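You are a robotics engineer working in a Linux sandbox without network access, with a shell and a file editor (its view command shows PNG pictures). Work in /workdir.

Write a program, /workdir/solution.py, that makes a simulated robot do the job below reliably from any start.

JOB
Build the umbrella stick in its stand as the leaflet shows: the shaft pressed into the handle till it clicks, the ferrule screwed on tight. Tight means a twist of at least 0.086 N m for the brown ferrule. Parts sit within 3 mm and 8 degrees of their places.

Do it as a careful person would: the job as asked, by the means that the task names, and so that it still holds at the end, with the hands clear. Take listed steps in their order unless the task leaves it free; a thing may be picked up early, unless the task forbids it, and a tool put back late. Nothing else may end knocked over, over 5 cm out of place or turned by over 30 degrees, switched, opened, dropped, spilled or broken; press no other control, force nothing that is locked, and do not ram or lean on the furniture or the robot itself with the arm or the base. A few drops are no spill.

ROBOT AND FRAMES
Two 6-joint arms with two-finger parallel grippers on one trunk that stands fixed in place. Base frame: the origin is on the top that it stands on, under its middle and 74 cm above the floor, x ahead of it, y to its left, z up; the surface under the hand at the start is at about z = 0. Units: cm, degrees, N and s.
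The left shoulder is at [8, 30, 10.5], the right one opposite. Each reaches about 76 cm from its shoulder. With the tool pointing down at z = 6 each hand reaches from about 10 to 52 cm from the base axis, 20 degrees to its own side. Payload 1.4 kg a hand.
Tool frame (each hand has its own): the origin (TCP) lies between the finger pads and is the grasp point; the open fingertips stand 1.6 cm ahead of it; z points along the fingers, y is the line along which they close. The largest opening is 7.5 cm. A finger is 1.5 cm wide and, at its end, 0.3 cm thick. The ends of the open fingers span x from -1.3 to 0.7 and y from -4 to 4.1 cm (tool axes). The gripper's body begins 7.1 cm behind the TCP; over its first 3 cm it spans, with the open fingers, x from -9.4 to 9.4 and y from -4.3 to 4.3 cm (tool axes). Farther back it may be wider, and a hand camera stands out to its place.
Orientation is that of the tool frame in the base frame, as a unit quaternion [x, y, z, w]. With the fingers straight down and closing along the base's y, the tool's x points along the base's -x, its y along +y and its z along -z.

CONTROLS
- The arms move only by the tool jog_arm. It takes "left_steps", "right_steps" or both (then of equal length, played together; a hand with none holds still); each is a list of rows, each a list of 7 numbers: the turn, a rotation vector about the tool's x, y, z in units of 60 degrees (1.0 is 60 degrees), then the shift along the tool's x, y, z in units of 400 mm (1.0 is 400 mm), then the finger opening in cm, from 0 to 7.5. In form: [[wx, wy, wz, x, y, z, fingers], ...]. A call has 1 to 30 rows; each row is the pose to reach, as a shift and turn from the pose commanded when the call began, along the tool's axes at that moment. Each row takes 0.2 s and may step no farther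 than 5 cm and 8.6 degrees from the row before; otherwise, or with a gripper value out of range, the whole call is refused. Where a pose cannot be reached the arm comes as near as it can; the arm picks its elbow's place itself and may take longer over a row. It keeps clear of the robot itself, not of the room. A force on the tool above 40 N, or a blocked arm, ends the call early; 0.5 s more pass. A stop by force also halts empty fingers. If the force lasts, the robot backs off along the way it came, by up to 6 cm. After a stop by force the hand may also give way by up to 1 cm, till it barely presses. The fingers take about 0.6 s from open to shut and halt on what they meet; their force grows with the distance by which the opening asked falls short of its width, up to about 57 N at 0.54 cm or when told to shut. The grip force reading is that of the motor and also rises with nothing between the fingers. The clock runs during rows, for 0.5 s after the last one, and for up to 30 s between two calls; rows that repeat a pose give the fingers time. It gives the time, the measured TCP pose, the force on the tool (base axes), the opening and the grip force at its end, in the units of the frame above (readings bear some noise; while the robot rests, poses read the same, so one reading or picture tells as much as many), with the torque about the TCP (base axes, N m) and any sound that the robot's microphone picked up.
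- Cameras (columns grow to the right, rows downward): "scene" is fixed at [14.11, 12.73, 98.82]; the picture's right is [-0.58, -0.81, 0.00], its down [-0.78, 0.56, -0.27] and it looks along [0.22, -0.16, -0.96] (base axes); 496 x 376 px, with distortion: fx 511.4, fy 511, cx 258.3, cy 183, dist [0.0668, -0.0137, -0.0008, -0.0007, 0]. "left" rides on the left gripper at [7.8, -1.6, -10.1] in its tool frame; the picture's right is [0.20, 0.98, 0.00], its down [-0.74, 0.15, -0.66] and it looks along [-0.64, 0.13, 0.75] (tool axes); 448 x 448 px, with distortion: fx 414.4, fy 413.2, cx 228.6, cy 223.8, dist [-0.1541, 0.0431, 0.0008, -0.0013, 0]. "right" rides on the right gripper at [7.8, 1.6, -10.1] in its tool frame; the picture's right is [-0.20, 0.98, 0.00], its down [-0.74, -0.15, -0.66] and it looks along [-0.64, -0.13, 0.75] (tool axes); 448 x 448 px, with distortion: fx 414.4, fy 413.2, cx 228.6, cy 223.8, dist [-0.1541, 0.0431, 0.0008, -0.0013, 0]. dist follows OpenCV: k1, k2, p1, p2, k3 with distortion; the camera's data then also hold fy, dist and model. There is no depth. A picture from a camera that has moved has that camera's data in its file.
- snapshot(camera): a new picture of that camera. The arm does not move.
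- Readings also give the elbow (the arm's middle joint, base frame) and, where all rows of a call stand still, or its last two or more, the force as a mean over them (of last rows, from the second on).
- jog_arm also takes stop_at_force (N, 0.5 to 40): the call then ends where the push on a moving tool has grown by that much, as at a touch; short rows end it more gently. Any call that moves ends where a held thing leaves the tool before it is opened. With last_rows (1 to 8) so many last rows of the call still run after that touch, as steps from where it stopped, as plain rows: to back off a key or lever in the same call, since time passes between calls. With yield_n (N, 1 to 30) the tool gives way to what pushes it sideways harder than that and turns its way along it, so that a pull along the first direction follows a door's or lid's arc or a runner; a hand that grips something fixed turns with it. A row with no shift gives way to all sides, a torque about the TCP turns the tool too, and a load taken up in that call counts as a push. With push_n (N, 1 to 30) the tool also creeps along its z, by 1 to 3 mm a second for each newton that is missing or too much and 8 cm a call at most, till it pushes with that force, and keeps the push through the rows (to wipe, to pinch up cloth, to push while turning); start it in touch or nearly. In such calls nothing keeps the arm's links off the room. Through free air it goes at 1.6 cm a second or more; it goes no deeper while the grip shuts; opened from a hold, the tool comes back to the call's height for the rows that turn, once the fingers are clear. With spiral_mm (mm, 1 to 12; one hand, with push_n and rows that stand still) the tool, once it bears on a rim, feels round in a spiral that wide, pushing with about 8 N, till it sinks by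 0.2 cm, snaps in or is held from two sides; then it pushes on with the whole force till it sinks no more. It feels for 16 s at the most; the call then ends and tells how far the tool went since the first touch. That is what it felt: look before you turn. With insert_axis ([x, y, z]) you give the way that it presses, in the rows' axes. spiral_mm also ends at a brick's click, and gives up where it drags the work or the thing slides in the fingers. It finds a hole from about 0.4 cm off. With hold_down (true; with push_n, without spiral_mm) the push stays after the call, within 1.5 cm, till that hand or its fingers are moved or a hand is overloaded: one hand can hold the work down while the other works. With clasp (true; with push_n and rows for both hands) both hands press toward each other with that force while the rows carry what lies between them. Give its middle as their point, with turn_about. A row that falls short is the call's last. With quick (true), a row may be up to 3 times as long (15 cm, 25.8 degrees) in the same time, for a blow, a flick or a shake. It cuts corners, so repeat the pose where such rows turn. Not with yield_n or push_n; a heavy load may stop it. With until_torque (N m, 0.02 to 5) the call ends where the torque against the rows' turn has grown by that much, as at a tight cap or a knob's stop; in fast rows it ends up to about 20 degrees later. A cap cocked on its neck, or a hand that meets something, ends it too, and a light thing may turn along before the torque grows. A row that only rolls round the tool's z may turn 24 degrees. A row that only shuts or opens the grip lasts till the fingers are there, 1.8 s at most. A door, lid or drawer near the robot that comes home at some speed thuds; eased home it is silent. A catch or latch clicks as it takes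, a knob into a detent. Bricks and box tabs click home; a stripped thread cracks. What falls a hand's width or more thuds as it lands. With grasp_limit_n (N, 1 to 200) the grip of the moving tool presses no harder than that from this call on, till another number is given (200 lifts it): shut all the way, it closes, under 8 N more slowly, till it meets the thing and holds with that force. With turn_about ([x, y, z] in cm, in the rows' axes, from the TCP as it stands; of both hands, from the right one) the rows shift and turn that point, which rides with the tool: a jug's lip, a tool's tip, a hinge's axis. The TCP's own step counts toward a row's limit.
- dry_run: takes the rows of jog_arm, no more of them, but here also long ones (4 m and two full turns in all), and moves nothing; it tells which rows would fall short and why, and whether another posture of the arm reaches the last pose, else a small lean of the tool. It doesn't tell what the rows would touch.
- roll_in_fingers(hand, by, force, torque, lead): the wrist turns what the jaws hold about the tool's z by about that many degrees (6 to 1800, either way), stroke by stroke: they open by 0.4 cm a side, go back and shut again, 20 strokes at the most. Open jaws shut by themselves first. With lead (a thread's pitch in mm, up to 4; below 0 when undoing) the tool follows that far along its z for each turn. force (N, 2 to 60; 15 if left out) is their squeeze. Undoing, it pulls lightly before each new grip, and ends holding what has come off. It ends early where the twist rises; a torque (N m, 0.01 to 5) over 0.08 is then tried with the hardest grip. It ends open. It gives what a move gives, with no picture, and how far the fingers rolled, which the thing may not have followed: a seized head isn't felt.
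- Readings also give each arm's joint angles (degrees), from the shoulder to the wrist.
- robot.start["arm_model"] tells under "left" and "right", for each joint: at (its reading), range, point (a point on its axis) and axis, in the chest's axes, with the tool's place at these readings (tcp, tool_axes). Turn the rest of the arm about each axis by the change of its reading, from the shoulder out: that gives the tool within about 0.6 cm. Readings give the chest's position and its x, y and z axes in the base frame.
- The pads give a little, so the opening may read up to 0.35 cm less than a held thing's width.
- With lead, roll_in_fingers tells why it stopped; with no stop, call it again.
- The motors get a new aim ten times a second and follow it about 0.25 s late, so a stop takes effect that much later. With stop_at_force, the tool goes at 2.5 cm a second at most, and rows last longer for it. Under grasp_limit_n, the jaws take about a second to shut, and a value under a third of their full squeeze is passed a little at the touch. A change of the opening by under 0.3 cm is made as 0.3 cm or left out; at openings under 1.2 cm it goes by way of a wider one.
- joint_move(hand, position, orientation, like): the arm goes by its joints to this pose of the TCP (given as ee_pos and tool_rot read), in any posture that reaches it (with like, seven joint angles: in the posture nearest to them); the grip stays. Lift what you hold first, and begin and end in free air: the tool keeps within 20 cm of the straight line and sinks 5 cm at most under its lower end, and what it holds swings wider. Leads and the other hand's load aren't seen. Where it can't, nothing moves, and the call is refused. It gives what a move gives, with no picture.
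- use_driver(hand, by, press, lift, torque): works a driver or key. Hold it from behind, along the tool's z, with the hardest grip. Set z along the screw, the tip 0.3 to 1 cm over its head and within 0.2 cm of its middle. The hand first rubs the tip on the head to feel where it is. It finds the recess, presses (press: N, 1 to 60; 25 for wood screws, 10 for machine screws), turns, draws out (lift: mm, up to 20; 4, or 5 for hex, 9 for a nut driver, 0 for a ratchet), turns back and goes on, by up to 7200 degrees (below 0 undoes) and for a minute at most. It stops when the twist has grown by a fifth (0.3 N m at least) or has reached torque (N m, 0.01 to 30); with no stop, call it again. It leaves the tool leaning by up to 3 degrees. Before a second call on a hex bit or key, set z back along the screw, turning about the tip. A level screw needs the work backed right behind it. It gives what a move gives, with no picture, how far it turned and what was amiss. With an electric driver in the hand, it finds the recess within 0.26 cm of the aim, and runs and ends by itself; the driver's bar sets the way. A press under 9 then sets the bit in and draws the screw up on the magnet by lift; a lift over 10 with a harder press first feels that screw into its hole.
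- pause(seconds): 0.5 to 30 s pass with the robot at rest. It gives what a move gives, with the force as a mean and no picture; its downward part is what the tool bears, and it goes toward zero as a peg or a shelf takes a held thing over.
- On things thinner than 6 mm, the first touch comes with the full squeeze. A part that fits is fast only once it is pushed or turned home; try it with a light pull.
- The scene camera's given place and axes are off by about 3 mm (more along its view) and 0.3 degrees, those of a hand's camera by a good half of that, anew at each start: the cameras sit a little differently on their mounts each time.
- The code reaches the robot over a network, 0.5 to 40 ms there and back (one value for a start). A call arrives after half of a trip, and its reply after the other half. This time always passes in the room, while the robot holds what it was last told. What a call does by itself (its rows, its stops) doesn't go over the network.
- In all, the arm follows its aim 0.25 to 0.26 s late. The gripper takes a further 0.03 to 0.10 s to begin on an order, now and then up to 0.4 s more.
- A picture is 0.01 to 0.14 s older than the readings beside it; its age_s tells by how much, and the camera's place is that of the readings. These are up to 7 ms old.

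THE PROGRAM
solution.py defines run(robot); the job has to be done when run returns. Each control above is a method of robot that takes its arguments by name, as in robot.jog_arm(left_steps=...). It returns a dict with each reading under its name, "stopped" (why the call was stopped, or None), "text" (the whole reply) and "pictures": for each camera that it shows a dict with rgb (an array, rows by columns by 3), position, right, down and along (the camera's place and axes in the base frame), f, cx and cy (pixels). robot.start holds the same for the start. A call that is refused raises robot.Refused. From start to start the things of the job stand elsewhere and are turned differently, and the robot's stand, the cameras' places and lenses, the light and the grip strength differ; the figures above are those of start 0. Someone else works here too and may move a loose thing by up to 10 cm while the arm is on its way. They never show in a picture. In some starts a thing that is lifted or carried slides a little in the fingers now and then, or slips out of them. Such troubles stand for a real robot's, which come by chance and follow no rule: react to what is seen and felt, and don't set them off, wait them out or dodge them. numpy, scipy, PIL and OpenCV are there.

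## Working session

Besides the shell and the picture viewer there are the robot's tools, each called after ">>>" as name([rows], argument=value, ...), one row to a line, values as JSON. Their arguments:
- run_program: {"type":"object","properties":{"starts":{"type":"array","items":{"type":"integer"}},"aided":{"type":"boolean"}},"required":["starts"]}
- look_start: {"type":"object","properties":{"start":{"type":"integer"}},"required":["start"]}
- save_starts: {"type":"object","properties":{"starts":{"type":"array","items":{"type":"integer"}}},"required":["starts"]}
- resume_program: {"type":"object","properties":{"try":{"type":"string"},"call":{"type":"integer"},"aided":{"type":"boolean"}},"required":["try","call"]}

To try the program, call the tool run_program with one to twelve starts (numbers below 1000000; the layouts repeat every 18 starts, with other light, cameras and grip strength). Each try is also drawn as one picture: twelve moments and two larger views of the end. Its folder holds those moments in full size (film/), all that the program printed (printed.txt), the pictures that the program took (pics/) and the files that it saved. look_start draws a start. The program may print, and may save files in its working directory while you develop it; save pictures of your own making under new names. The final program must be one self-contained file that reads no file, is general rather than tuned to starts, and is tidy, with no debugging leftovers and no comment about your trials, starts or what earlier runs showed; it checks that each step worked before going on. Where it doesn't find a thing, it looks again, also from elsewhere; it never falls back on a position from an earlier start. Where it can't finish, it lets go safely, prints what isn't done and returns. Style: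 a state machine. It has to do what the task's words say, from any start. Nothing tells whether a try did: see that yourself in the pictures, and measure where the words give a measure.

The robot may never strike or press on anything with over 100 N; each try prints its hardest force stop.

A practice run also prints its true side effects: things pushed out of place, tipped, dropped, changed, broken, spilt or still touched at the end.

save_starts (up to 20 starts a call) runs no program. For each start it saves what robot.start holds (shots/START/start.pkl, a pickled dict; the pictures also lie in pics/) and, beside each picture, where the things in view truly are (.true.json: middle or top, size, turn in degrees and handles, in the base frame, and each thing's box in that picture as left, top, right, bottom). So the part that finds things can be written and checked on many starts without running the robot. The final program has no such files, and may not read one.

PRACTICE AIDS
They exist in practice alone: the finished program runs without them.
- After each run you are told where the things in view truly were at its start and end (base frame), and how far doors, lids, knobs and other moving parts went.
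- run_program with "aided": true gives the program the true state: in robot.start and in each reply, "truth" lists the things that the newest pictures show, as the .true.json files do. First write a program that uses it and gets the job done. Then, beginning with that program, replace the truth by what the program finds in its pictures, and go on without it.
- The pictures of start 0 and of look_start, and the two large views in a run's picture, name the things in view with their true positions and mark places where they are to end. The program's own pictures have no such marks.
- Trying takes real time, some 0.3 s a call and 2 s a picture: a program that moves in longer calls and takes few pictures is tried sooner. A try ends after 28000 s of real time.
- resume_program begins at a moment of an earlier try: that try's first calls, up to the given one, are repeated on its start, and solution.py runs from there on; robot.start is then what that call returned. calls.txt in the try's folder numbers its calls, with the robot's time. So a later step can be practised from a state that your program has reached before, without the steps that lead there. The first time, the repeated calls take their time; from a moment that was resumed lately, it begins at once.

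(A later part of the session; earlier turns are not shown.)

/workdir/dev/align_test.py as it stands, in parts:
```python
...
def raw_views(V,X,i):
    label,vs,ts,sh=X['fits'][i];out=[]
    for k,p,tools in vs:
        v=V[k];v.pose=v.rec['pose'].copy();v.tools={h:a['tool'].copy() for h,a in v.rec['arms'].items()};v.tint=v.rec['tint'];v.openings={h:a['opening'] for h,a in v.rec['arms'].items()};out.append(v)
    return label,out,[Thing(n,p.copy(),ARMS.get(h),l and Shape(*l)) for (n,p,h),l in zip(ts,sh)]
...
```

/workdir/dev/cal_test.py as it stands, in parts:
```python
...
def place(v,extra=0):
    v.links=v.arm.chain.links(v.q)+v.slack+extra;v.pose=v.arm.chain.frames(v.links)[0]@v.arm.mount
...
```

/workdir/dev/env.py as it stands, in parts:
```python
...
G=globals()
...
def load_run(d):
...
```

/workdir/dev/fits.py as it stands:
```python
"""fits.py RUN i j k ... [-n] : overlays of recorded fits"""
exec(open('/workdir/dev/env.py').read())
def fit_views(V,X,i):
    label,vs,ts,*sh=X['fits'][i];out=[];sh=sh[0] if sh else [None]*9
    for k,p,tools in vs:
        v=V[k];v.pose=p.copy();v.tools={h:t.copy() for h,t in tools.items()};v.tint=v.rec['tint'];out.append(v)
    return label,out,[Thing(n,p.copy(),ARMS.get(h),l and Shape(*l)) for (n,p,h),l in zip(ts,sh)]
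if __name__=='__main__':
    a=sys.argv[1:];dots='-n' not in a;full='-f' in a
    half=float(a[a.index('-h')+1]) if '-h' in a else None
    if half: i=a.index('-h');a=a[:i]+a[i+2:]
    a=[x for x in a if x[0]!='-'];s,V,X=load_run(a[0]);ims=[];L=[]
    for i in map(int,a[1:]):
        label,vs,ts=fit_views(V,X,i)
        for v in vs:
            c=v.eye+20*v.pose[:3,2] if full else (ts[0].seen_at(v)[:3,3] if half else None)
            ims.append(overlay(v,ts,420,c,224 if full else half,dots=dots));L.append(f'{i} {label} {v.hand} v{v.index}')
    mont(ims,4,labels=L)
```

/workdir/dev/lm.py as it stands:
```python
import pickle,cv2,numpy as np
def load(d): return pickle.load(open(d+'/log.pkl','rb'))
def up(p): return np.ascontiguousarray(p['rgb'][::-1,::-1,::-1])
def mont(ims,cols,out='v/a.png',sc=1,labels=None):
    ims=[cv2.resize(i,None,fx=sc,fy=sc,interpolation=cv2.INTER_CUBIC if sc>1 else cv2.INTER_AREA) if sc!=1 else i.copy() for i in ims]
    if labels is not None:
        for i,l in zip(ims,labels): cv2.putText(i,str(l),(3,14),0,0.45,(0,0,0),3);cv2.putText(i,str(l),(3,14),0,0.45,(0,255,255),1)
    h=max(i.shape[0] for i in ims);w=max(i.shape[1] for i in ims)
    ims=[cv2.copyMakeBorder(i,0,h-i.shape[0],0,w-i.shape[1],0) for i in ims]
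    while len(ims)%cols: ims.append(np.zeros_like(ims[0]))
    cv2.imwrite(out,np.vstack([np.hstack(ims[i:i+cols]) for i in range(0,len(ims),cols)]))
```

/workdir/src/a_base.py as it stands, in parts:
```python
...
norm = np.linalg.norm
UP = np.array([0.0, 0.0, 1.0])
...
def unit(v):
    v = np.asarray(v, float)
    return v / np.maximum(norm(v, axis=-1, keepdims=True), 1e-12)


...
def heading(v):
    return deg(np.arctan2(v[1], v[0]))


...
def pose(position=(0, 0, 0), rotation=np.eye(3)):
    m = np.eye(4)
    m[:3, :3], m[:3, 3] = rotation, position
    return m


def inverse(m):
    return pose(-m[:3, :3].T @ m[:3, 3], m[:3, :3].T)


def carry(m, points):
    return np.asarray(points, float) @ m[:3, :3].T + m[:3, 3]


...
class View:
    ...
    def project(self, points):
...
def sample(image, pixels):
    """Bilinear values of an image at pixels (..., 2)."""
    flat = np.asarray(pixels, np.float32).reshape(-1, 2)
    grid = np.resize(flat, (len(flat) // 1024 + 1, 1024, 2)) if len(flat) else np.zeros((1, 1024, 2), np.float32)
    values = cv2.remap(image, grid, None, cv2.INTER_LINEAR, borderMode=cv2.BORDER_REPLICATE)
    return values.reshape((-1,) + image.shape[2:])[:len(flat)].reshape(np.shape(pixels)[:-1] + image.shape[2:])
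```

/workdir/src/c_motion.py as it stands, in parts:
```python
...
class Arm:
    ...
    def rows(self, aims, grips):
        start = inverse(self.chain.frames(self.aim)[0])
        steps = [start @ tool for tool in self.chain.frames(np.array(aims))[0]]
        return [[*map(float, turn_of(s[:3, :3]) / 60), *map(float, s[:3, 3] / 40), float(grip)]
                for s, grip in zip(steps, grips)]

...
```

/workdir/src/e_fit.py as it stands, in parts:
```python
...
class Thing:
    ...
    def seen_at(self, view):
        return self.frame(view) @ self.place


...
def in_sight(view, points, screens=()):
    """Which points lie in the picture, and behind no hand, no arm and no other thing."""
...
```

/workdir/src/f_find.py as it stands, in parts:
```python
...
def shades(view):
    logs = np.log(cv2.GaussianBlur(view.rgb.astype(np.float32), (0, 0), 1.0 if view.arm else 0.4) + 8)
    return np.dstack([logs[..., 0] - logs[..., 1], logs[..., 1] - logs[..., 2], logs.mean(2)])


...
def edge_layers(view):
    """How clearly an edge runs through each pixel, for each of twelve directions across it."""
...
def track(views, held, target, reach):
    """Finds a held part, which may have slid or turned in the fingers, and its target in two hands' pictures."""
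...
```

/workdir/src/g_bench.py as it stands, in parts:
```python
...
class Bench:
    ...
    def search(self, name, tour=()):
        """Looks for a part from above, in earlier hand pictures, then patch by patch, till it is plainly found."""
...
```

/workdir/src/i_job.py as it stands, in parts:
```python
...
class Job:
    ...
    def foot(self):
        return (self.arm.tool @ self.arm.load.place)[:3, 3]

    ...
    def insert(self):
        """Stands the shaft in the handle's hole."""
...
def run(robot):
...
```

View /workdir/v/a.png

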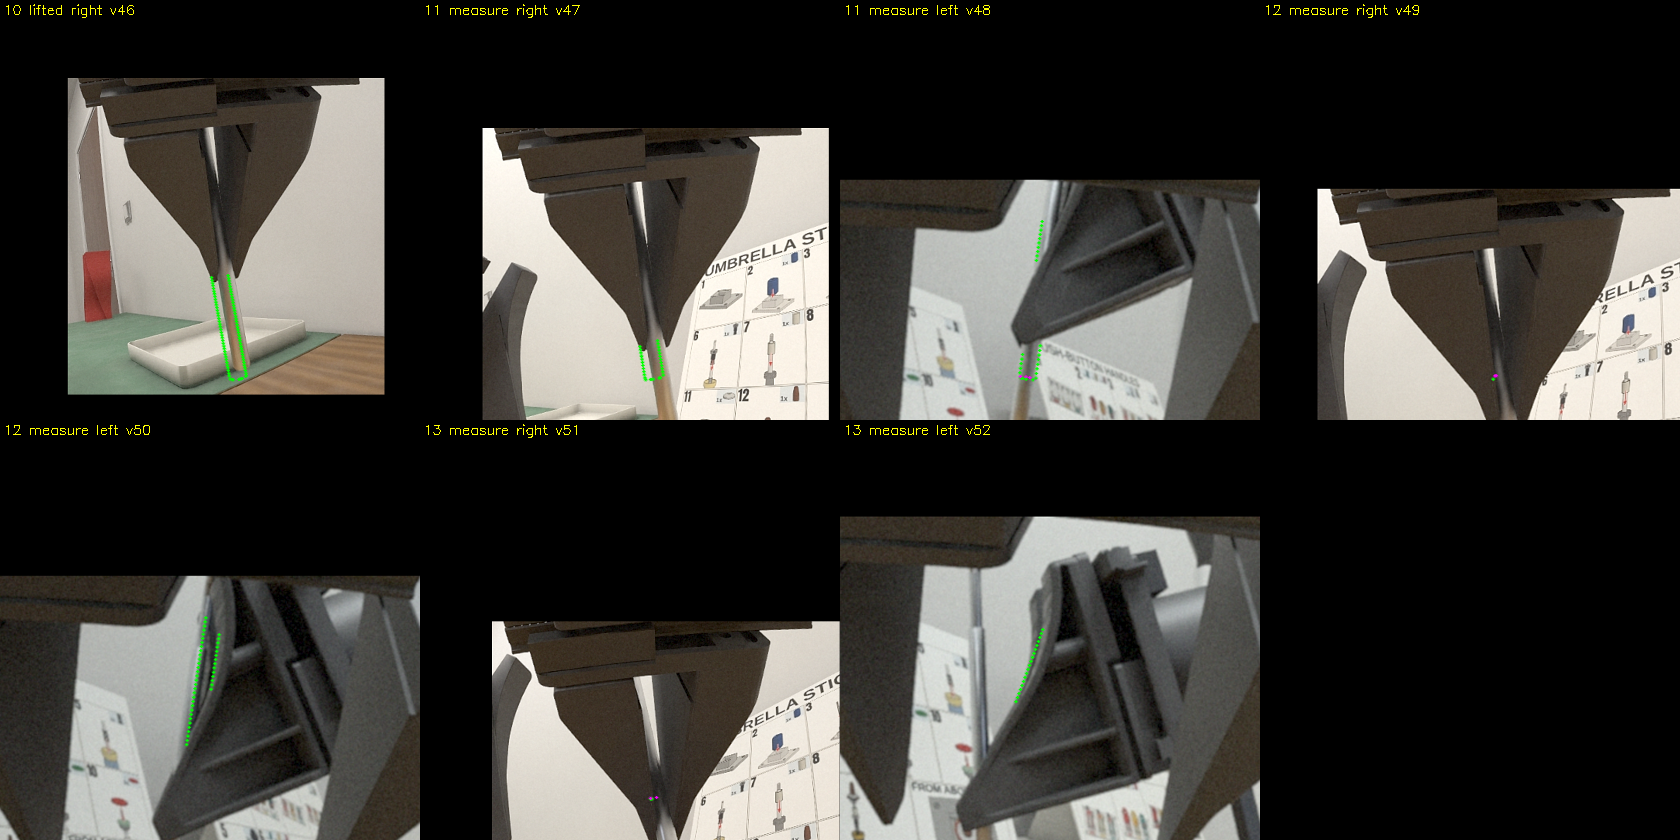

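```bash
cd /workdir && OMP_NUM_THREADS=1 python dev/fits.py 029_start335 11 12 -f -n | head; cp v/a.png v/b.png; cat dev/env.py | head -80; ls dev
```

```text
import pickle,json,sys,os,glob,time
import numpy as np,cv2
sys.path.insert(0,'/workdir/dev')
from lm import mont
def source(names=None):
    fs=sorted(glob.glob('/workdir/src/*.py'))
    return [f for f in fs if 'y_debug' not in f and 'z_' not in f]
G=globals()
for f in source(): exec(compile(open(f).read(),f,'exec'),G)
Rig.log=lambda self,*a:print(*a)
Rig.note=lambda *a:None
Rig.keep=lambda *a:None
np.set_printoptions(precision=2,suppress=True,linewidth=170)
class FakeArm:
    def __init__(s,h): s.hand=h
ARMS={h:FakeArm(h) for h in('left','right')}
NAMES=dict(handle='square blue handle',cup='yellow tip cup',spring='buffer spring',runner='slim runner',sleeve='white stop sleeve',notch='top notch',washer='green felt washer',rosette='red rosette',cap='silver top cap',shaft='short shaft',ferrule='brown ferrule')
def true_thing(T,n):
    t=T[NAMES[n]];return Thing(n,pose([*t['centre'][:2],t['foot_top_z'][0]],spin(2,t['yaw'])))
def overlay(v,things,size=420,centre=None,half=None,screens=(),gam=.7,dots=True):
    C=[contour(v,t,[o for o in (*things,*screens) if o is not t],3.5) for t in things]
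    px=v.project(carry(things[0].seen_at(v),things[0].shape.points))
    c=(px.min(0)+px.max(0))/2 if centre is None else v.project(centre);h=half or max(np.ptp(px,axis=0).max()*.62,14);k=size/(2*h)*(-1 if v.hand else 1)
    M=np.array([[k,0,size/2-k*c[0]],[0,k,size/2-k*c[1]]]);im=cv2.warpAffine(np.ascontiguousarray(v.rgb[...,::-1]),M,(size,size),flags=cv2.INTER_CUBIC);im=(255*(im/255.)**gam).astype(np.uint8)
    if dots:
      for P,p,n,rim in C:
        for a,r in zip(p*k+M[:,2],rim): cv2.circle(im,tuple((a*16).astype(int)),16,(0,255,0) if r else (255,0,255),-1,cv2.LINE_AA,4)
    return im
def load_run(d):
    d=glob.glob(f'/workdir/runs/{d}*')[0] if not d.startswith('/') else d
    start,V,extra=pickle.load(open(d+'/views.pkl','rb'));out=[]
    for i,r in enumerate(V):
        v=View(dict(r['pic'],rgb=cv2.imdecode(r['jpg'],1)));v.given=v.pose.copy();v.pose=r['pose'].copy();v.tag=r['tag'];v.hand=r['hand'];v.arms=r['arms'];v.index=i;v.call=r['call'];v.rec=r
        v.tools={h:a['tool'].copy() for h,a in r['arms'].items()};v.openings={h:a['opening'] for h,a in r['arms'].items()};v.arm=ARMS.get(v.hand)
        if v.hand: v.opening=r['arms'][v.hand]['opening'];v.motors=r['arms'][v.hand]['q'];v.slack=r['arms'][v.hand]['slack']
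        out.append(v)
    return start,out,extra
def show(v): return np.ascontiguousarray(v.rgb[::-1,::-1,::-1] if v.hand else v.rgb[...,::-1])
def section(v,c,half=2.2,z0=-.5,z1=6,ppc=70,grid=True):
    """picture resampled on the vertical plane through c facing the camera"""
    c=np.array(c,float);d=unit(np.r_[(c-v.eye)[:2],0]);r=np.cross(d,UP)
    U,Z=np.meshgrid(np.arange(-half,half,1/ppc),np.arange(z1,z0,-1/ppc))
    P=np.r_[c[:2],0]+U[...,None]*r+Z[...,None]*UP;px=v.project(P).astype(np.float32)
    im=cv2.remap(v.rgb[...,::-1].copy(),px[...,0],px[...,1],cv2.INTER_LANCZOS4)
    im=(255*(im/255.)**.65).astype(np.uint8)
    if grid:
        for z in np.arange(np.ceil(z0*2)/2,z1,.5):
            y=int((z1-z)*ppc)
            for u in np.arange(np.ceil(-half*2)/2,half,.5): cv2.circle(im,(int((u+half)*ppc),y),1,(255,255,0),-1)
            if z%1==0: cv2.putText(im,'%d'%z,(0,y+4),0,.4,(255,255,0),1)
    return im
def recal(start,V,**kw):
    arms=[Arm(h,start) for h in('left','right')];A={a.hand:a for a in arms};C=[v for v in V if v.tag=='cal']
    for v in V:
        if v.hand:
            v.arm=A[v.hand]
            if v.arm.mount is None: v.arm.mount=v.arms[v.hand]['mount']
    return arms,C
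def repose(arms,V):
    for v in V:
        v.tools={a.hand:a.chain.frames(a.chain.links(v.arms[a.hand]['q'])+v.arms[a.hand]['slack'])[0] for a in arms}
        if v.hand: v.pose=v.tools[v.hand]@v.arm.mount
def procr(A,B):
    a,b=A.mean(0),B.mean(0);R=Rotation.align_vectors(B-b,A-a)[0].as_matrix();return pose(b-R@a,R)
def load_shot(n):
    s=pickle.load(open(f'/workdir/shots/{n}/start.pkl','rb'));T={t['name']:t for t in json.load(open(f'/workdir/shots/{n}/pics/000_scene.true.json'))['things']}
    v=View(s['pictures']['scene']);v.hand=None;arms=[Arm(h,s) for h in('left','right')];v.tools={a.hand:a.tool for a in arms};v.openings={a.hand:7.5 for a in arms}
    return s,v,T
SHOTS=sorted(int(d) for d in os.listdir('/workdir/shots'))
def prepared(d):
    s,V,T=load_run(d);T=T.get('T',T);arms,C=recal(s,V);fn=f'/tmp/{d}.pairs'
    if not os.path.exists(fn): pickle.dump(match_views(C),open(fn,'wb'))
    spots=adjust_arms(arms,C,pickle.load(open(fn,'rb')))
    for h in (None,'left','right'):
        t=table_tint([v for v in V if v.hand==h][:9])
        for v in V:
            if v.hand==h: v.tint=t*[1,1,h is None]
    ok=lambda p:(p[:,0]<50)&(abs(p[:,1])<32)
    fx=[hunt(V[0],'stand',ok,True,0,3)[0][1]]+[t for _,t in hunt(V[0],'board',ok,True,0,3)[:2]]
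    for t in fx: fit(V[:1],{t:[1,1,1e-3,1e-3,1e-3,5]})
align_bench.py
align_test.py
ba.py
build.py
cal_test.py
ed.py
enter_stats.py
env.py
episodes.py
fing.py
fit.py
fits.py
fix_test.py
foot_test.py
foot_test2.py
glance_stats.py
holder_test.py
kin0.py
kin1.py
level_test.py
lg.sh
lm.py
mock.py
mont.py
move_test.py
plan_test.py
play.py
plot.py
profile.py
scout_test.py
self_fit.py
self_fit2.py
self_fit3.py
self_test.py
self_test2.py
slack.py
slides.py
stiff.py
survey_stats.py
t1.py
t2.py
t3.py
t4.py
t5.py
t6.py
t7.py
t_fing.py
t_fing2.py
t_flat.py
t_notch.py
t_nudge.py
t_nudge2.py
t_own.py
t_trk2.py
t_trk3.py
track_bench.py
trk.py
trkshow.py
tune_shape.py
x_probe.py
x_probe2.py
x_thorough.py
```

View /workdir/v/b.png

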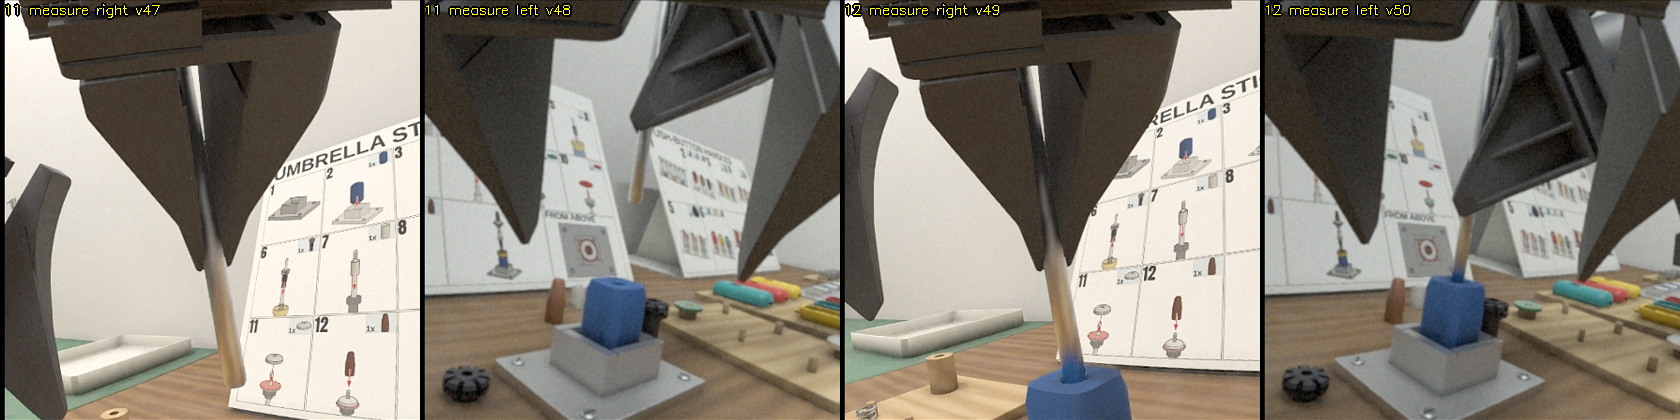

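```bash
cd /workdir && cat dev/foot_test.py dev/foot_test2.py; cat dev/track_bench.py; sed -n 80,140p dev/env.py; cat src/y_debug.py
```

```text
exec(open('/workdir/dev/trk.py').read().split("if __name__=='__main__' and")[0])
def profile(views, rod, screens):
    levels=np.arange(3.5,-4.5,-0.05);out=[]
    for view in views:
        place=rod.seen_at(view);axis=carry(place,np.outer(levels,UP))
        side=rod.shape.radius*unit(np.cross(place[:3,2],view.eye-axis))
        pixels=view.project([axis+side,axis-side])
        e=sample(edge_layers(view)[round(heading(pixels[0,0]-pixels[1,0])/15)%12],pixels)
        out.append((e,in_sight(view,axis,screens)))
    return levels,out
E=[e for r in RUNS for e in episodes2(r) if e['name']=='shaft']
ims=[];L=[]
for e in E:
    for r in replay(e,default,2)[:1]:
        lv,P=profile(r['vs'],r['things'][0],r['things'][1:])
        im=np.full((130,480,3),255,np.uint8)
        for j,(ed,seen) in enumerate(P):
            for sd,col in zip(ed,[(255,0,0),(0,0,255)]):
                for k in range(len(lv)):
                    if seen[k]: cv2.circle(im,(3*k,int(62+65*j-55*sd[k])),1,col,-1)
            cv2.line(im,(0,62+65*j),(480,62+65*j),(200,200,200))
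        x=int((3.5+r['z'])*60);cv2.line(im,(x,0),(x,130),(0,160,0));cv2.putText(im,e['run'],(330,12),0,.45,(0,0,0),1);ims.append(im)
while len(ims)%3: ims.append(ims[0]*0)
cv2.imwrite('v/a.png',np.vstack([np.hstack(ims[i:i+3]) for i in range(0,len(ims),3)]))
exec(open('/workdir/dev/trk.py').read().split("if __name__=='__main__' and")[0])
import multiprocessing as mp
E=[e for r in RUNS for e in episodes2(r) if e['name']=='shaft']
def one(e):
    out=[e['run']]
    for s in(0,-1.5,1.2,2.4,3.5):
        d=np.zeros(7);d[:3]=e['prior'][:3,2]*s
        out.append(' '.join('%.2f'%r['z'] for r in replay(e,default,3 if s else 12,d,sunk=not s)))
    return ' | '.join(out)
for r in mp.Pool(2).imap(one,E): print(r)
import sys;sys.path.insert(0,'/workdir/dev')
from align_test import *
from multiprocessing import Pool
PART=os.environ.get('PARTS','').split() or [n for n in PARTS if n!='spring']
def one(run):
    s,V,X=load_run(run);out=[];groups=collections.defaultdict(list);R=np.random.default_rng(int(run[-3:]))
    for i,f in enumerate(X['fits']):
        if f[0]=='measure': groups[f[2][0][0]].append(i)
    for name,I in groups.items():
        if name not in PART: continue
        P=np.array([X['fits'][i][2][0][1] for i in I]);ref=P[norm(P[:,:3,3]-np.median(P[:,:3,3],0),axis=1).argmin()]
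        if run.endswith('323') and name=='notch': ref=X['fits'][98][2][0][1]
        for trial in range(2):
            d=np.array([R.normal()*.25,0,R.normal()*.25]);a=R.normal()*(1.5 if name=='shaft' else 4);row=[]
            for ch in (edge_chart,joint_chart):
                CHARTINGS[name]=ch;place=moved(ref,d,spin(1,a),np.zeros(3))
                for i in I[:2]:
                    label,vs,(held,target)=raw_views(V,X,i);held.place=place
                    target.shape.middle=UP*carry(inverse(target.place),held.seen_at(vs[0])[:3,3])[2]
                    track(vs,held,target,.8);place=held.place
                row.append(norm(place[:3,3]-ref[:3,3]))
            out.append((run[-3:],name,*row))
    return out
if __name__=='__main__':
    runs=[os.path.basename(d) for p in sys.argv[1:] for d in sorted(glob.glob(f'/workdir/runs/{p}*'))]
    R=sum(Pool(2).map(one,runs,1),[]);pickle.dump(R,open('/tmp/track.pkl','wb'))
    for n in PART:
        E=np.array([r[2:] for r in R if r[1]==n]);print(n,len(E),np.median(E,0),(E>.25).sum(0),[(r[0],*np.round(r[2:],1).tolist()) for r in R if r[1]==n and max(r[2:])>.25][:6])
    for t in fx: fit(V[:1],{t:[1,1,1e-3,1e-3,1e-3,5]})
    ch=level_arms(arms,C,fx);repose(arms,V)
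    return s,V,T,arms,fx,ch,carry(ch,spots)
def trued(d):
    """run with views aligned to truth by the parts"""
    s,V,T=load_run(d);T=T.get('T',T);arms,C=recal(s,V);fn=f'/tmp/{d}.pairs'
    if not os.path.exists(fn): pickle.dump(match_views(C),open(fn,'wb'))
    adjust_arms(arms,C,pickle.load(open(fn,'rb')));repose(arms,V)
    for h in (None,'left','right'):
        t=table_tint([v for v in V if v.hand==h][:9])
        for v in V:
            if v.hand==h: v.tint=t*[1,1,h is None]
    P=[];Q=[]
    for n in('handle','cup','washer','rosette','cap','sleeve','ferrule'):
        t=true_thing(T,n);p0=t.place[:3,3].copy();U=[v for v in V if v.hand and norm(v.eye-p0)<38]
        sc,U=locate(U,t,(1.3,1.3,1.3))
        if len(U)>2 and sc>.4: fit(U,{t:[1,1,1,.01,.01,5]});P.append(t.place[:3,3]);Q.append(p0)
    M=procr(np.array(P),np.array(Q))
    for a in arms: a.chain.base,a.chain.footing=carry(M,a.chain.base),M[:3,:3]
    repose(arms,V);return s,V,T,arms,M
def top(v,c,z,half,ppc,yaw=0,stepg=1):
    X,Y=np.meshgrid(np.arange(half,-half,-1/ppc),np.arange(half,-half,-1/ppc),indexing='ij');P=np.stack([X,Y,0*X+z],-1)@spin(2,yaw).T+[c[0],c[1],0];px=v.project(P).astype(np.float32)
    im=cv2.remap(v.rgb[...,::-1].copy(),px[...,0],px[...,1],cv2.INTER_CUBIC)
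    for x in np.arange(-int(half),half,stepg):
        for y in np.arange(-int(half),half,stepg): cv2.circle(im,(int((half-y)*ppc),int((half-x)*ppc)),2 if x==y==0 else 1,(0,0,255),-1)
    return im
def load_survey(d):
    s,V,X=load_run(d)
    for i,(p,t,tint) in X.get('poses',{}).items(): V[i].pose,V[i].tools,V[i].tint=p,t,tint
    class R: start=s
    rig=Rig(R);b=Bench(rig);rig.wall=X.get('wall')
    for k,(n,p) in X.get('things',{}).items(): b.note(k,Thing(n,p))
    b.views=[v for v in V if v.hand];b.scenes=[v for v in V if not v.hand]
    for v in b.scenes:
        for a in rig.arms: a.q=v.arms[a.hand]['q']
        v.balls=[b.covering(a,a.q) for a in rig.arms]
    return b,V,X

def resurvey(d):
    """offline: calibration and finding on the stored pictures"""
    s,V,X=load_run(d)
    class R: start=s
    rig=Rig(R);b=Bench(rig);A={a.hand:a for a in rig.arms};b.scenes=[v for v in V if not v.hand and v.tag=='']
    for v in b.scenes:
        v.pose=v.given
        for a in rig.arms: a.q=v.arms[a.hand]['q']
        v.balls=[b.covering(a,a.q) for a in rig.arms]
    H=[v for v in V if v.hand and v.tag in('cal','look')]
    for v in H: v.arm=A[v.hand]
    b.find_fixtures();b.views=[v for v in H if v.tag=='cal'];b.park=lambda *a:None;b.vantage=lambda *a,**k:(0,None);b.look=lambda *a,**k:False
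    G['calibration_tour']=lambda *a:[];b.calibrate();later=[v for v in H if v.tag!='cal'];repose(rig.arms,later)
    for v in later: v.tint=rig.tints[v.hand]
    b.views+=later;return b,V,X
def report(b,T):
    N=[n for n in NAMES if n in b.things and NAMES[n] in T];P=np.array([T[NAMES[n]]['centre'] for n in N]);Q=np.array([middle_of(b.things[n]) for n in N]);g=norm(P-Q,axis=1)<3.5
    M=procr(Q[g],P[g]);print('RESULT frame',turn_of(M[:3,:3]),*['%s %s %d/%d'%(n[:4],(10*(carry(M,q)-p)).round().astype(int),angle_between(b.things[n].place[:3,2],UP),T[NAMES[n]]['tilt']) for n,p,q in zip(N,P,Q)],'MISSING',[n for n in NAMES if n not in b.things])
class _U(pickle.Unpickler):
    def find_class(s,m,n): return G[n] if n in G and m.split('.')[0] not in('numpy','collections','builtins','copyreg') else super().find_class(m,n)
def load_job(d,pat='PICK_handle'):
    """job at a checkpoint, with the survey's pictures posed as the run had them"""
    s,V,X=load_run(d);f=sorted(glob.glob(glob.glob(f'/workdir/runs/{d}*')[0]+f'/ck_*{pat}*'))[0];job=_U(open(f,'rb')).load()[0];rig,b=job.rig,job.bench;A={a.hand:a for a in rig.arms}


# DBG-BEGIN
np.set_printoptions(precision=2, suppress=True, linewidth=170)
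LOG = open("log.txt", "w")
VIEWS, NUDGES, FITS, STATES, AIMS = [], [], [], [], {}
STD = ("t:", "left_", "right_", "chest", "left joints", "right joints")
def _log(self, *a):
    print(f"[{getattr(self, 'calls', 0)} {getattr(self, 'clock', 0):.0f}s]", *a, file=LOG, flush=True)
def _note(self, reply):
    self.calls = getattr(self, "calls", 0) + 1
    self.clock = reply.get("t", 0)
    self.truth = reply.get("truth", getattr(self, "truth", None))
    STATES.append((self.calls, {a.hand: (a.q.copy(), np.array(reply[a.hand + "_force"]), np.array(reply[a.hand + "_torque"]), a.opening, reply[a.hand + "_grip_force"]) for a in self.arms}))
    extra = [l for l in reply["text"].splitlines() if not l.startswith(STD)]
    if extra and extra != ["taken"] or reply["stopped"]:
        self.log("REPLY", reply["stopped"], extra)
def _keep(self, view, picture):
    self.calls = getattr(self, "calls", 0) + 1
    view.index = len(VIEWS)
    VIEWS.append(dict(pic={k: v for k, v in picture.items() if k != "rgb"}, jpg=_spool(view.rgb), tint=view.tint, truth=getattr(self, "truth", None), hand=view.arm.hand if view.arm else None,
        pose=view.pose.copy(), tag=getattr(self, "tag", ""), call=self.calls,
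        arms={a.hand: dict(q=a.q.copy(), slack=a.slack.copy(), opening=a.opening, offset=a.chain.offset.copy(), mount=a.mount, tool=a.tool,
                           load=a.load.name if a.load else None, in_hand=a.load.place.copy() if a.load else None) for a in self.arms}))
SPOOL = open("spool.bin", "w+b")
def _spool(rgb):
    data = cv2.imencode(".png", rgb)[1].tobytes(); SPOOL.write(data); return len(data)
def _dump(robot, extra=None):
    SPOOL.seek(0)
    for v in VIEWS: v["jpg"] = np.frombuffer(SPOOL.read(v["jpg"]), np.uint8)
    SPOOL.truncate(0)
    pickle.dump((robot.start, VIEWS, dict(extra or {}, nudges=NUDGES, fits=FITS, states=STATES, aims=AIMS)), open("views.pkl", "wb"))
def _record(label, views, things):
    FITS.append((label, [(v.index, v.pose.copy(), {h: t.copy() for h, t in v.tools.items()}) for v in views],
                 [(t.name, t.place.copy(), t.holder.hand if t.holder else None) for t in things], [None if t.shape is SHAPES[t.name] else t.shape.lofts for t in things]))
    return len(FITS) - 1
Rig.log, Rig.note, Rig.keep = _log, _note, _keep
import sys, types, base64, zlib
def _module():
    m = types.ModuleType(__name__); m.__dict__.update(globals()); sys.modules[__name__] = m
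def _checkpoint(job, state):
    _module()
    rig, bench = job.rig, job.bench
    saved = rig.robot, bench.views, bench.scenes
    rig.robot, bench.views, bench.scenes = None, [], []
    Shape.__reduce__ = lambda s: (Shape, tuple(s.lofts))
    open(f"ck_{rig.calls:04d}_{state.name}_{job.name}.pkl", "wb").write(pickle.dumps((job, state.name)))
    rig.robot, bench.views, bench.scenes = saved
def _resume(robot, blob):
    _module()
    job, state = pickle.loads(zlib.decompress(base64.b64decode(blob)))
    job.rig.robot = robot
    if isinstance(job.rig.wall, tuple): job.rig.wall = job.rig.wall[0] @ pose([-job.rig.wall[1], 0, 0])
    for k in ("at_stand", "fastened"): job.__dict__.setdefault(k, False)
    if AT:
        job.rig.calls = AT[0] - 1
        job.rig.take(robot.start if "left_ee_pos" in robot.start else robot.pause(seconds=0.5))
        for a in job.rig.arms: a.aim = np.array(AT[1].get(a.hand, a.aim))
        for n, p, h in AT[2]:
            if h: job.arm.load.place = np.array(p)
            else: job.target = job.built().at(np.array(p))
    return job, State[state]
def _truth(rig, name):
    full = dict(handle='square blue handle',cup='yellow tip cup',spring='buffer spring',runner='slim runner',sleeve='white stop sleeve',notch='top notch',washer='green felt washer',rosette='red rosette',cap='silver top cap',shaft='short shaft',ferrule='brown ferrule').get(name)
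    return "".join("<%.1f %.1f %.1f t%d y%d>" % (*t["centre"], t["tilt"], t["yaw"]) for t in getattr(rig, "truth", None) or [] if t["name"] == full)
RESUME = AT = None
STOP_AFTER = None
# DBG-END
```

```bash
cd /workdir && ls runs | awk -F_ '{print $1}' | sort | uniq -c | tr '\n' ' '; ls runs/029_start335 | head -30; cat src/e_fit.py
```

```text
      1 002       1 003       1 004       3 006       3 007       2 008       2 009       4 010       9 011       2 012       1 013       4 014       1 015       4 016       6 017      11 018      11 022       1 023       2 024       1 025      11 026      11 027      12 028      12 029 calls.txt
ck_0009_SURVEY_None.pkl
ck_0070_NEXT_None.pkl
ck_0070_PICK_handle.pkl
ck_0082_SEAT_handle.pkl
ck_0101_CHECK_handle.pkl
ck_0103_NEXT_handle.pkl
ck_0103_PICK_shaft.pkl
ck_0118_INSERT_shaft.pkl
ck_0201_RECOVER_shaft.pkl
ck_0203_INSERT_shaft.pkl
ck_0203_RECOVER_shaft.pkl
ck_0204_SET_ASIDE_shaft.pkl
ck_0216_RECOVER_shaft.pkl
ck_0218_FIND_shaft.pkl
ck_0342_PICK_shaft.pkl
ck_0360_RECOVER_shaft.pkl
ck_0363_FIND_shaft.pkl
ck_0486_PICK_shaft.pkl
ck_0486_RECOVER_shaft.pkl
ck_0488_FIND_shaft.pkl
ck_0614_PICK_shaft.pkl
ck_0624_RECOVER_shaft.pkl
ck_0627_FIND_shaft.pkl
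ck_0713_PICK_shaft.pkl
ck_0713_RECOVER_shaft.pkl
ck_0716_FIND_shaft.pkl
ck_0802_FINISH_shaft.pkl
ck_0802_PICK_shaft.pkl
film


# ------------------------------------------------------------------- fitting shapes to pictures

class Thing:
    """Something with a known shape; its place is in the base frame, or in the tool frame of its holder."""

    def __init__(self, name, place, holder=None, shape=None):
        self.name, self.shape = name, shape or SHAPES[name]
        self.place, self.holder = place, holder

    def at(self, place):
        return Thing(self.name, place, self.holder, self.shape)

    def frame(self, view):
        return view.tools[self.holder.hand] if self.holder else np.eye(4)

    def seen_at(self, view):
        return self.frame(view) @ self.place


@functools.lru_cache(6)
def gradients(view):
    """A picture's slopes to the right and downward, and how large they are from grain alone."""
    smooth = cv2.GaussianBlur((view.rgb / np.float32(128)) ** 1.4, (0, 0), 0.7)
    gain = 2.5 / (cv2.GaussianBlur(smooth.mean(2), (0, 0), 6)[..., None] + 0.04) ** 0.6
    dx, dy = cv2.Scharr(smooth, -1, 1, 0) * gain, cv2.Scharr(smooth, -1, 0, 1) * gain
    return dx, dy, max(float(np.percentile(norm(dx[::2, ::2], axis=2), 45)), 0.6)


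def ribbing(view, thing):
    """How much each pixel of a hand picture looks like the turns of a coil about a thing's axis, from 0 to 1."""
    foot, top = view.project(carry(thing.seen_at(view), [0 * UP, UP]))
    size, length = (view.width, view.height), int(np.clip(0.4 * norm(top - foot), 4, 20)) // 2 * 2 + 1
    level = cv2.getRotationMatrix2D(tuple(foot), heading(top - foot), 1.0)
    grey = np.log(cv2.GaussianBlur(view.rgb.astype(np.float32).mean(2), (0, 0), 0.7) + 30)
    slope = cv2.Sobel(cv2.warpAffine(grey, level, size, borderMode=cv2.BORDER_REPLICATE), -1, 1, 0) / 8
    rises, falls = (cv2.dilate(np.maximum(way * slope, 0), np.ones((1, length))) for way in (1, -1))
    ribs = cv2.erode(np.minimum(rises, falls), np.ones((1, length - 2))) ** 2
    ribs /= ribs + max(0.012 ** 2, 9 * np.percentile(slope ** 2, 60))
    return cv2.warpAffine(ribs, level, size, flags=cv2.WARP_INVERSE_MAP | cv2.INTER_LINEAR)


def shadowed(view, points, balls):
    """Which points a camera cannot see for some balls."""
    centres, radii = balls
    sights, lengths = unit(points - view.eye), norm(points - view.eye, axis=-1)
    along = sights @ (centres - view.eye).T
    return np.any((norm(centres - view.eye, axis=1) ** 2 - along ** 2 < radii ** 2) & (along < lengths[..., None]), -1)


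def in_sight(view, points, screens=()):
    """Which points lie in the picture, and behind no hand, no arm and no other thing."""
    quads = [carry(view.tools[hand], finger_quads(round(opening, 1), 0.1 if view.arm and view.arm.hand == hand else 0.18))
             for hand, opening in view.openings.items()]
    quads += [carry(thing.seen_at(view), thing.shape.quads) for thing in screens]
    hidden = [blocked(view.eye, points, np.concatenate(quads))] + [shadowed(view, points, balls) for balls in view.balls]
    return view.inside(view.project(points)) & ~np.any(hidden, 0)


def contour(view, thing, screens=(), spacing=2.5):
    """The edges that a thing should show: points, pixels, outward normals, and which are rims."""
    place = thing.seen_at(view)
    eye = carry(inverse(place), view.eye)
    points, tangents, outward, rim = thing.shape.outline(eye, spacing * norm(eye - thing.shape.middle) / view.focal[0])
    points, tangents, outward = carry(place, points), tangents @ place[:3, :3].T, outward @ place[:3, :3].T
    pixels = view.project(points)
    normals = unit(view.project(points + 0.01 * tangents) - pixels)[:, ::-1] * [1, -1]
    normals *= np.where(np.sum(normals * (view.project(points + 0.01 * outward) - pixels), 1) < 0, -1, 1)[:, None]
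    seen = in_sight(view, points, screens)
    return points[seen], pixels[seen], normals[seen], rim[seen]


def edge_peaks(view, thing, pixels, normals, reach):
    """Offsets and strengths (n, k) of the edges that the picture has along each normal of a thing."""
    offsets = np.arange(-reach, reach + 0.1, 0.5)
    along = normals[:, None, None, ::-1] * [1, -1] * np.array([-1.3, 0, 1.3])[:, None]
    spots = pixels[:, None, None] + normals[:, None, None] * offsets[:, None, None] + along
    *slopes, grain = gradients(view)
    if thing.name == "spring" and thing.holder:
        ribs = cv2.GaussianBlur(ribbing(view, thing), (0, 0), 1.0)
        slopes, grain = [cv2.Scharr(ribs, -1, *way)[..., None] for way in ((1, 0), (0, 1))], 1.0
    dx, dy = (sample(slope, spots).mean(2) for slope in slopes)
    across = norm(dx * normals[:, None, :1] + dy * normals[:, None, 1:], axis=2)
    lengthwise = norm(dy * normals[:, None, :1] - dx * normals[:, None, 1:], axis=2)
    before, here, after = across[:, :-2], across[:, 1:-1], across[:, 2:]
    finer = 0.25 * (after - before) / np.maximum(2 * here - before - after, 1e-6)
    clean = np.maximum(here - 0.8 * lengthwise[:, 1:-1] - grain, 0)
    return offsets[1:-1] + np.clip(finer, -0.3, 0.3), (here > before) * (here >= after) * clean / (clean + 4 * grain)


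def fit(views, doubts, screens=(), spreads=(3.0, 2.0, 1.4, 1.0, 0.8), keep=True):
    """Moves things and cameras until the things' edges lie on those in the pictures.

    `doubts` gives, for each thing and view, how far it may shift along and turn about each axis.
    Returns for each thing and view the share of its edges that were found, and their number.
    """
    things = [item for item in doubts if isinstance(item, Thing)]
    items = things + list(views)
    doubt = np.concatenate([np.broadcast_to(doubts.get(item, 1e-4), 6) for item in items])
    total, support = np.zeros(len(doubt)), {}
    before = [(view.pose, dict(view.tools)) for view in views]
    for spread in spreads:
        rows, offsets, strengths = [], [], []
        for (j, view), (i, thing) in itertools.product(enumerate(views, len(things)), enumerate(things)):
            others = [other for other in (*things, *screens) if other is not thing]
            points, pixels, normals, rim = contour(view, thing, others)
            support[thing, view] = 0.0, len(points)
            if len(points) < 6:
                continue
            offset, strength = edge_peaks(view, thing, pixels, normals, 2 * spread + 1.5)
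            pull = np.stack([np.sum((view.project(points + 0.01 * e) - pixels) * normals, 1) / 0.01 for e in np.eye(3)], 1)
            row, axes = np.zeros((len(points), len(doubt))), thing.frame(view)[:3, :3]
            arms = points - carry(thing.seen_at(view), thing.shape.middle)
            row[:, 6 * i:6 * i + 6] = np.c_[pull @ axes, rad(np.cross(arms, pull)) @ axes]
            if thing.holder is None or thing.holder is not view.arm:
                row[:, 6 * j:6 * j + 6] = -np.c_[pull, rad(np.cross(points - view.eye, pull))]
            rows.append(row), offsets.append(offset), strengths.append(strength)
            support[thing, view] = np.mean(np.max(strength * (abs(offset) < 1.3), 1)[rim]) if rim.any() else 0.0, len(points)
        if not rows:
            break
        rows, offsets, strengths = map(np.concatenate, (rows, offsets, strengths))
        step = np.zeros(len(doubt))
        for _ in range(5):
            weights = strengths ** 2 * np.exp(-0.5 * ((offsets - (rows @ step)[:, None]) / spread) ** 2)
            sums = weights.sum(1) + 1e-9
            weighted = rows * (sums / (sums + 0.15))[:, None]
            step = np.linalg.solve(weighted.T @ rows + np.diag(doubt ** -2.0),
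                                   weighted.T @ ((weights * offsets).sum(1) / sums) - total / doubt ** 2)
        total += step
        for item, change in zip(items, step.reshape(-1, 6)):
            if isinstance(item, Thing):
                item.place = moved(item.place, change[:3], turn(change[3:]), carry(item.place, item.shape.middle))
            else:
                item.correct(change)
    if not keep:
        for view, old in zip(views, before):
            view.pose, view.tools = old
    return support
```

```bash
cd /workdir && cat > dev/shaft_stats.py <<'E'
import glob,re,os,numpy as np
for d in sorted(glob.glob('/workdir/runs/0[12]*')):
    f=d+'/log.txt'
    if not os.path.exists(f): continue
    on=False;rows=[]
    for l in open(f):
        if '==' in l: on='INSERT shaft' in l
        m=re.search(r'measure (\d+) .*held \[(.*?)\].*rel \[(.*?)\].*<(\S+) (\S+) (\S+) t(\d+)',l)
        if on and m:
            h=np.array(m[2].split(),float);rel=np.array(m[3].split(),float)
            rows.append('%s:%.1f/%+.1f'%(m[1],np.linalg.norm(h),rel[2]-(float(m[6])-9)))
    if rows and (max(float(r.split(':')[1].split('/')[0]) for r in rows)>.5 or len(rows)>6): print(os.path.basename(d),*rows[:12])
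E
python dev/shaft_stats.py | head -50; cat dev/align_test.py | head -30
```

```text
017_start32 11:0.2/+0.4 12:0.2/+0.3 13:0.1/+0.4 14:0.0/+0.4 15:0.1/+0.2 16:0.1/+0.2 17:0.3/+0.4
018_start70 11:1.0/+2.2 12:0.2/+1.9 13:0.1/+1.9 14:0.2/+1.7 15:0.2/+1.5 16:0.1/+1.4 17:0.1/+1.3 18:0.2/+1.2 19:0.2/+0.9 20:0.1/+1.0 21:0.1/+0.9 22:0.0/+0.9
026_start307 12:0.6/-0.3 13:0.0/+0.0 14:0.4/+0.3 15:0.0/+0.3 16:0.2/+0.5
026_start95 11:0.2/+0.3 12:0.0/+0.3 13:0.1/+0.3 14:0.0/+0.3 15:0.0/+0.3 16:0.0/+0.3 17:0.1/+0.3
027_start313 14:0.6/+0.3 15:0.2/+0.4 16:0.2/+0.1 17:0.1/+0.3 18:0.1/+0.2
028_start323 11:0.1/+0.4 12:0.2/+0.8 13:0.1/+0.5 14:0.1/+0.4 15:0.1/+0.5 16:0.2/+0.3 17:0.1/+0.5 18:0.1/+0.6 19:0.3/+0.5 20:0.2/+0.2 21:0.1/+0.7 22:0.7/+0.1
028_start326 11:0.2/+0.3 12:0.1/+0.4 13:0.1/+0.3 14:0.1/+0.3 15:0.0/+0.3 16:0.0/+0.3 17:0.2/+0.5
029_start330 19:0.3/+0.3 20:0.1/+0.3 21:0.2/+0.4 22:0.0/+0.3 23:0.1/+0.3 24:0.0/+0.3 25:0.2/+0.4
029_start331 15:1.1/+0.3 16:0.1/+0.3 17:0.0/+0.3 18:0.0/+0.2 19:0.0/+0.3
029_start335 11:3.3/+3.1 12:3.4/+6.6 13:0.3/+6.0 14:0.4/+5.9 15:0.3/+5.9 16:0.3/+5.8 17:0.6/+6.7 18:1.0/+6.8 19:1.5/+6.8 20:6.6/+13.1
import sys;sys.path.insert(0,'/workdir/dev')
from env import *
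def raw_views(V,X,i):
    label,vs,ts,sh=X['fits'][i];out=[]
    for k,p,tools in vs:
        v=V[k];v.pose=v.rec['pose'].copy();v.tools={h:a['tool'].copy() for h,a in v.rec['arms'].items()};v.tint=v.rec['tint'];v.openings={h:a['opening'] for h,a in v.rec['arms'].items()};out.append(v)
    return label,out,[Thing(n,p.copy(),ARMS.get(h),l and Shape(*l)) for (n,p,h),l in zip(ts,sh)]
if __name__=='__main__':
    s,V,X=load_run(sys.argv[1])
    for i in map(int,sys.argv[2:]):
        label,vs,(held,target)=raw_views(V,X,i);view,hand=vs[1],held.holder.hand
        tool, opening = view.tools[hand], view.openings.pop(hand)
        o=[]
        for r in(.9,1.6):
            fingers = Thing("fingers", tool, shape=Shape(*finger_lofts(opening, 0.0, FINGER[2:])))
            sc=locate([view], fingers, (r,r,r))[0];e=locate([view], fingers, (0.16, 0.16, 0.16), charting=edge_chart)[0]
            o+=[round(sc,2),round(e,2),(fingers.place-tool)[:3,3]@view.pose[:3,:3]]
        view.openings[hand]=opening
        t=target.at(target.place);t.shape.middle=UP*6;sc=locate([view],t,(1.5,1.5,.5),[],edge_chart)[0]
        print(i,held.name,*o,'target',round(sc,2),(t.place-target.place)[:3,3]@view.pose[:3,:3])
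```

```bash
cd /workdir && cat > dev/foot_bench.py <<'E'
import sys;sys.path.insert(0,'/workdir/dev')
from align_test import *
from multiprocessing import Pool
import re
def profile(views,rod,screens):
    levels=np.arange(70,-90,-1)*.05;out=[]
    for view in views:
        axis=carry(rod.seen_at(view),np.outer(levels,UP))
        side=rod.shape.radius*unit(np.cross(axis[0]-axis[1],view.eye-axis))
        pixels=view.project([axis+side,axis-side]);k=round(heading(pixels[0,0]-pixels[1,0])/15)%12
        e=sample(edge_layers(view)[k],pixels)
        sh=sample(shades(view),view.project([axis+w*side for w in (-1.7,-.5,0,.5,1.7)]))
        out.append((e,in_sight(view,axis,screens),sh))
    return out
def one(run):
    try: s,V,X=load_run(run)
    except Exception as e: return []
    I=[i for i,f in enumerate(X['fits']) if f[0]=='measure' and f[2][0][0]=='shaft' and len(f)>3];out=[]
    if not I: return []
    P=np.array([X['fits'][i][2][0][1] for i in I]);ref=P[norm(P[:,:3,3]-np.median(P[:,:3,3],0),axis=1).argmin()]
    if run.endswith('335'): ref=X['fits'][10][2][0][1]
    if run.endswith('018_start70'): return []
    for i in I[:4]:
        label,vs,(held,target)=raw_views(V,X,i);held.place=ref
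        target.shape.middle=UP*carry(inverse(target.place),held.seen_at(vs[0])[:3,3])[2]
        G['find_foot']=lambda *a:False
        track(vs,held,target,.8)
        dz=(inverse(ref)@held.place)[2,3];held.place=held.place@pose(-UP*dz)
        out.append((run,i,dz,profile(vs,held,[target])))
    return out
if __name__=='__main__':
    runs=[os.path.basename(d) for p in sys.argv[1:] for d in sorted(glob.glob(f'/workdir/runs/{p}*'))]
    R=sum(Pool(2).map(one,runs,1),[]);pickle.dump(R,open('/tmp/foot.pkl','wb'));print(len(R))
E
OMP_NUM_THREADS=1 timeout 550 python dev/foot_bench.py 022 026 027 028 029 2>&1 | tail -5; grep -n "measure 15" runs/029_start331/log.txt | cut -c1-220; grep -n "shaft" src/b_shapes.py src/a_base.py src/h_plan.py | head -20
```

```text
212
72:[163 343s] measure 15 [0.4  0.49 0.61 0.56 0.46 0.54 0.46 0.49 0.37] held [-0.32 -0.09  1.08] -0.1 target [ 0.35  0.19 -0.14] [-0.   0.4] rel [ 0.05  0.57 10.32] tilt 0.4 <35.2 4.8 19.0 t0 y-112>
src/b_shapes.py:120:    "shaft": Shape(lathe((0, 0), (0.385, 0), (0.385, 13.4), (0.29, 13.4), (0.29, 17.5), (0, 17.5), corners=24)),
src/h_plan.py:10:PARTS = {"handle": Part(3.6, 3.0, 25, 0.8), "shaft": Part(4.8, 0.77, 200, 3.83), "cup": Part(0.8, 3.8, 8, 6.42),
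src/h_plan.py:14:LIFT = collections.defaultdict(lambda: 5.0, shaft=9.0)       # how far a part is lifted before it is carried off
src/h_plan.py:15:HOVER = collections.defaultdict(lambda: 2.2, shaft=4.5)      # how high it arrives over what it goes into or onto
src/h_plan.py:16:MOUTHS = collections.defaultdict(lambda: SHAFT_TIP, handle=SOCKET_RIM, shaft=HANDLE_TOP)
src/h_plan.py:24:    beyond, height = 0.7 if name == "shaft" else 0.25, PARTS[name].grip
src/h_plan.py:76:        heights = seat if name in ("handle", "shaft") else max(seat, 10.0), MOUTHS[name] + HOVER[name]
src/h_plan.py:98:            leans = {57: 0, 60: 0.5, 54: 0.5} if name == "shaft" else {38: flat, 32: 0.6, 44: 0.6 + flat}
src/h_plan.py:116:        skip = [name] + ["holder"] * (name == "shaft") + ["stick"] * self.bench.is_mounted(thing) + ["later"] * (name == "handle")
src/h_plan.py:123:            rise = -5.5 * tool[:3, 2] + UP if name == "shaft" and frame[2, 2] > 0.5 else 4.5 * UP - 2 * tool[:3, 2]
```

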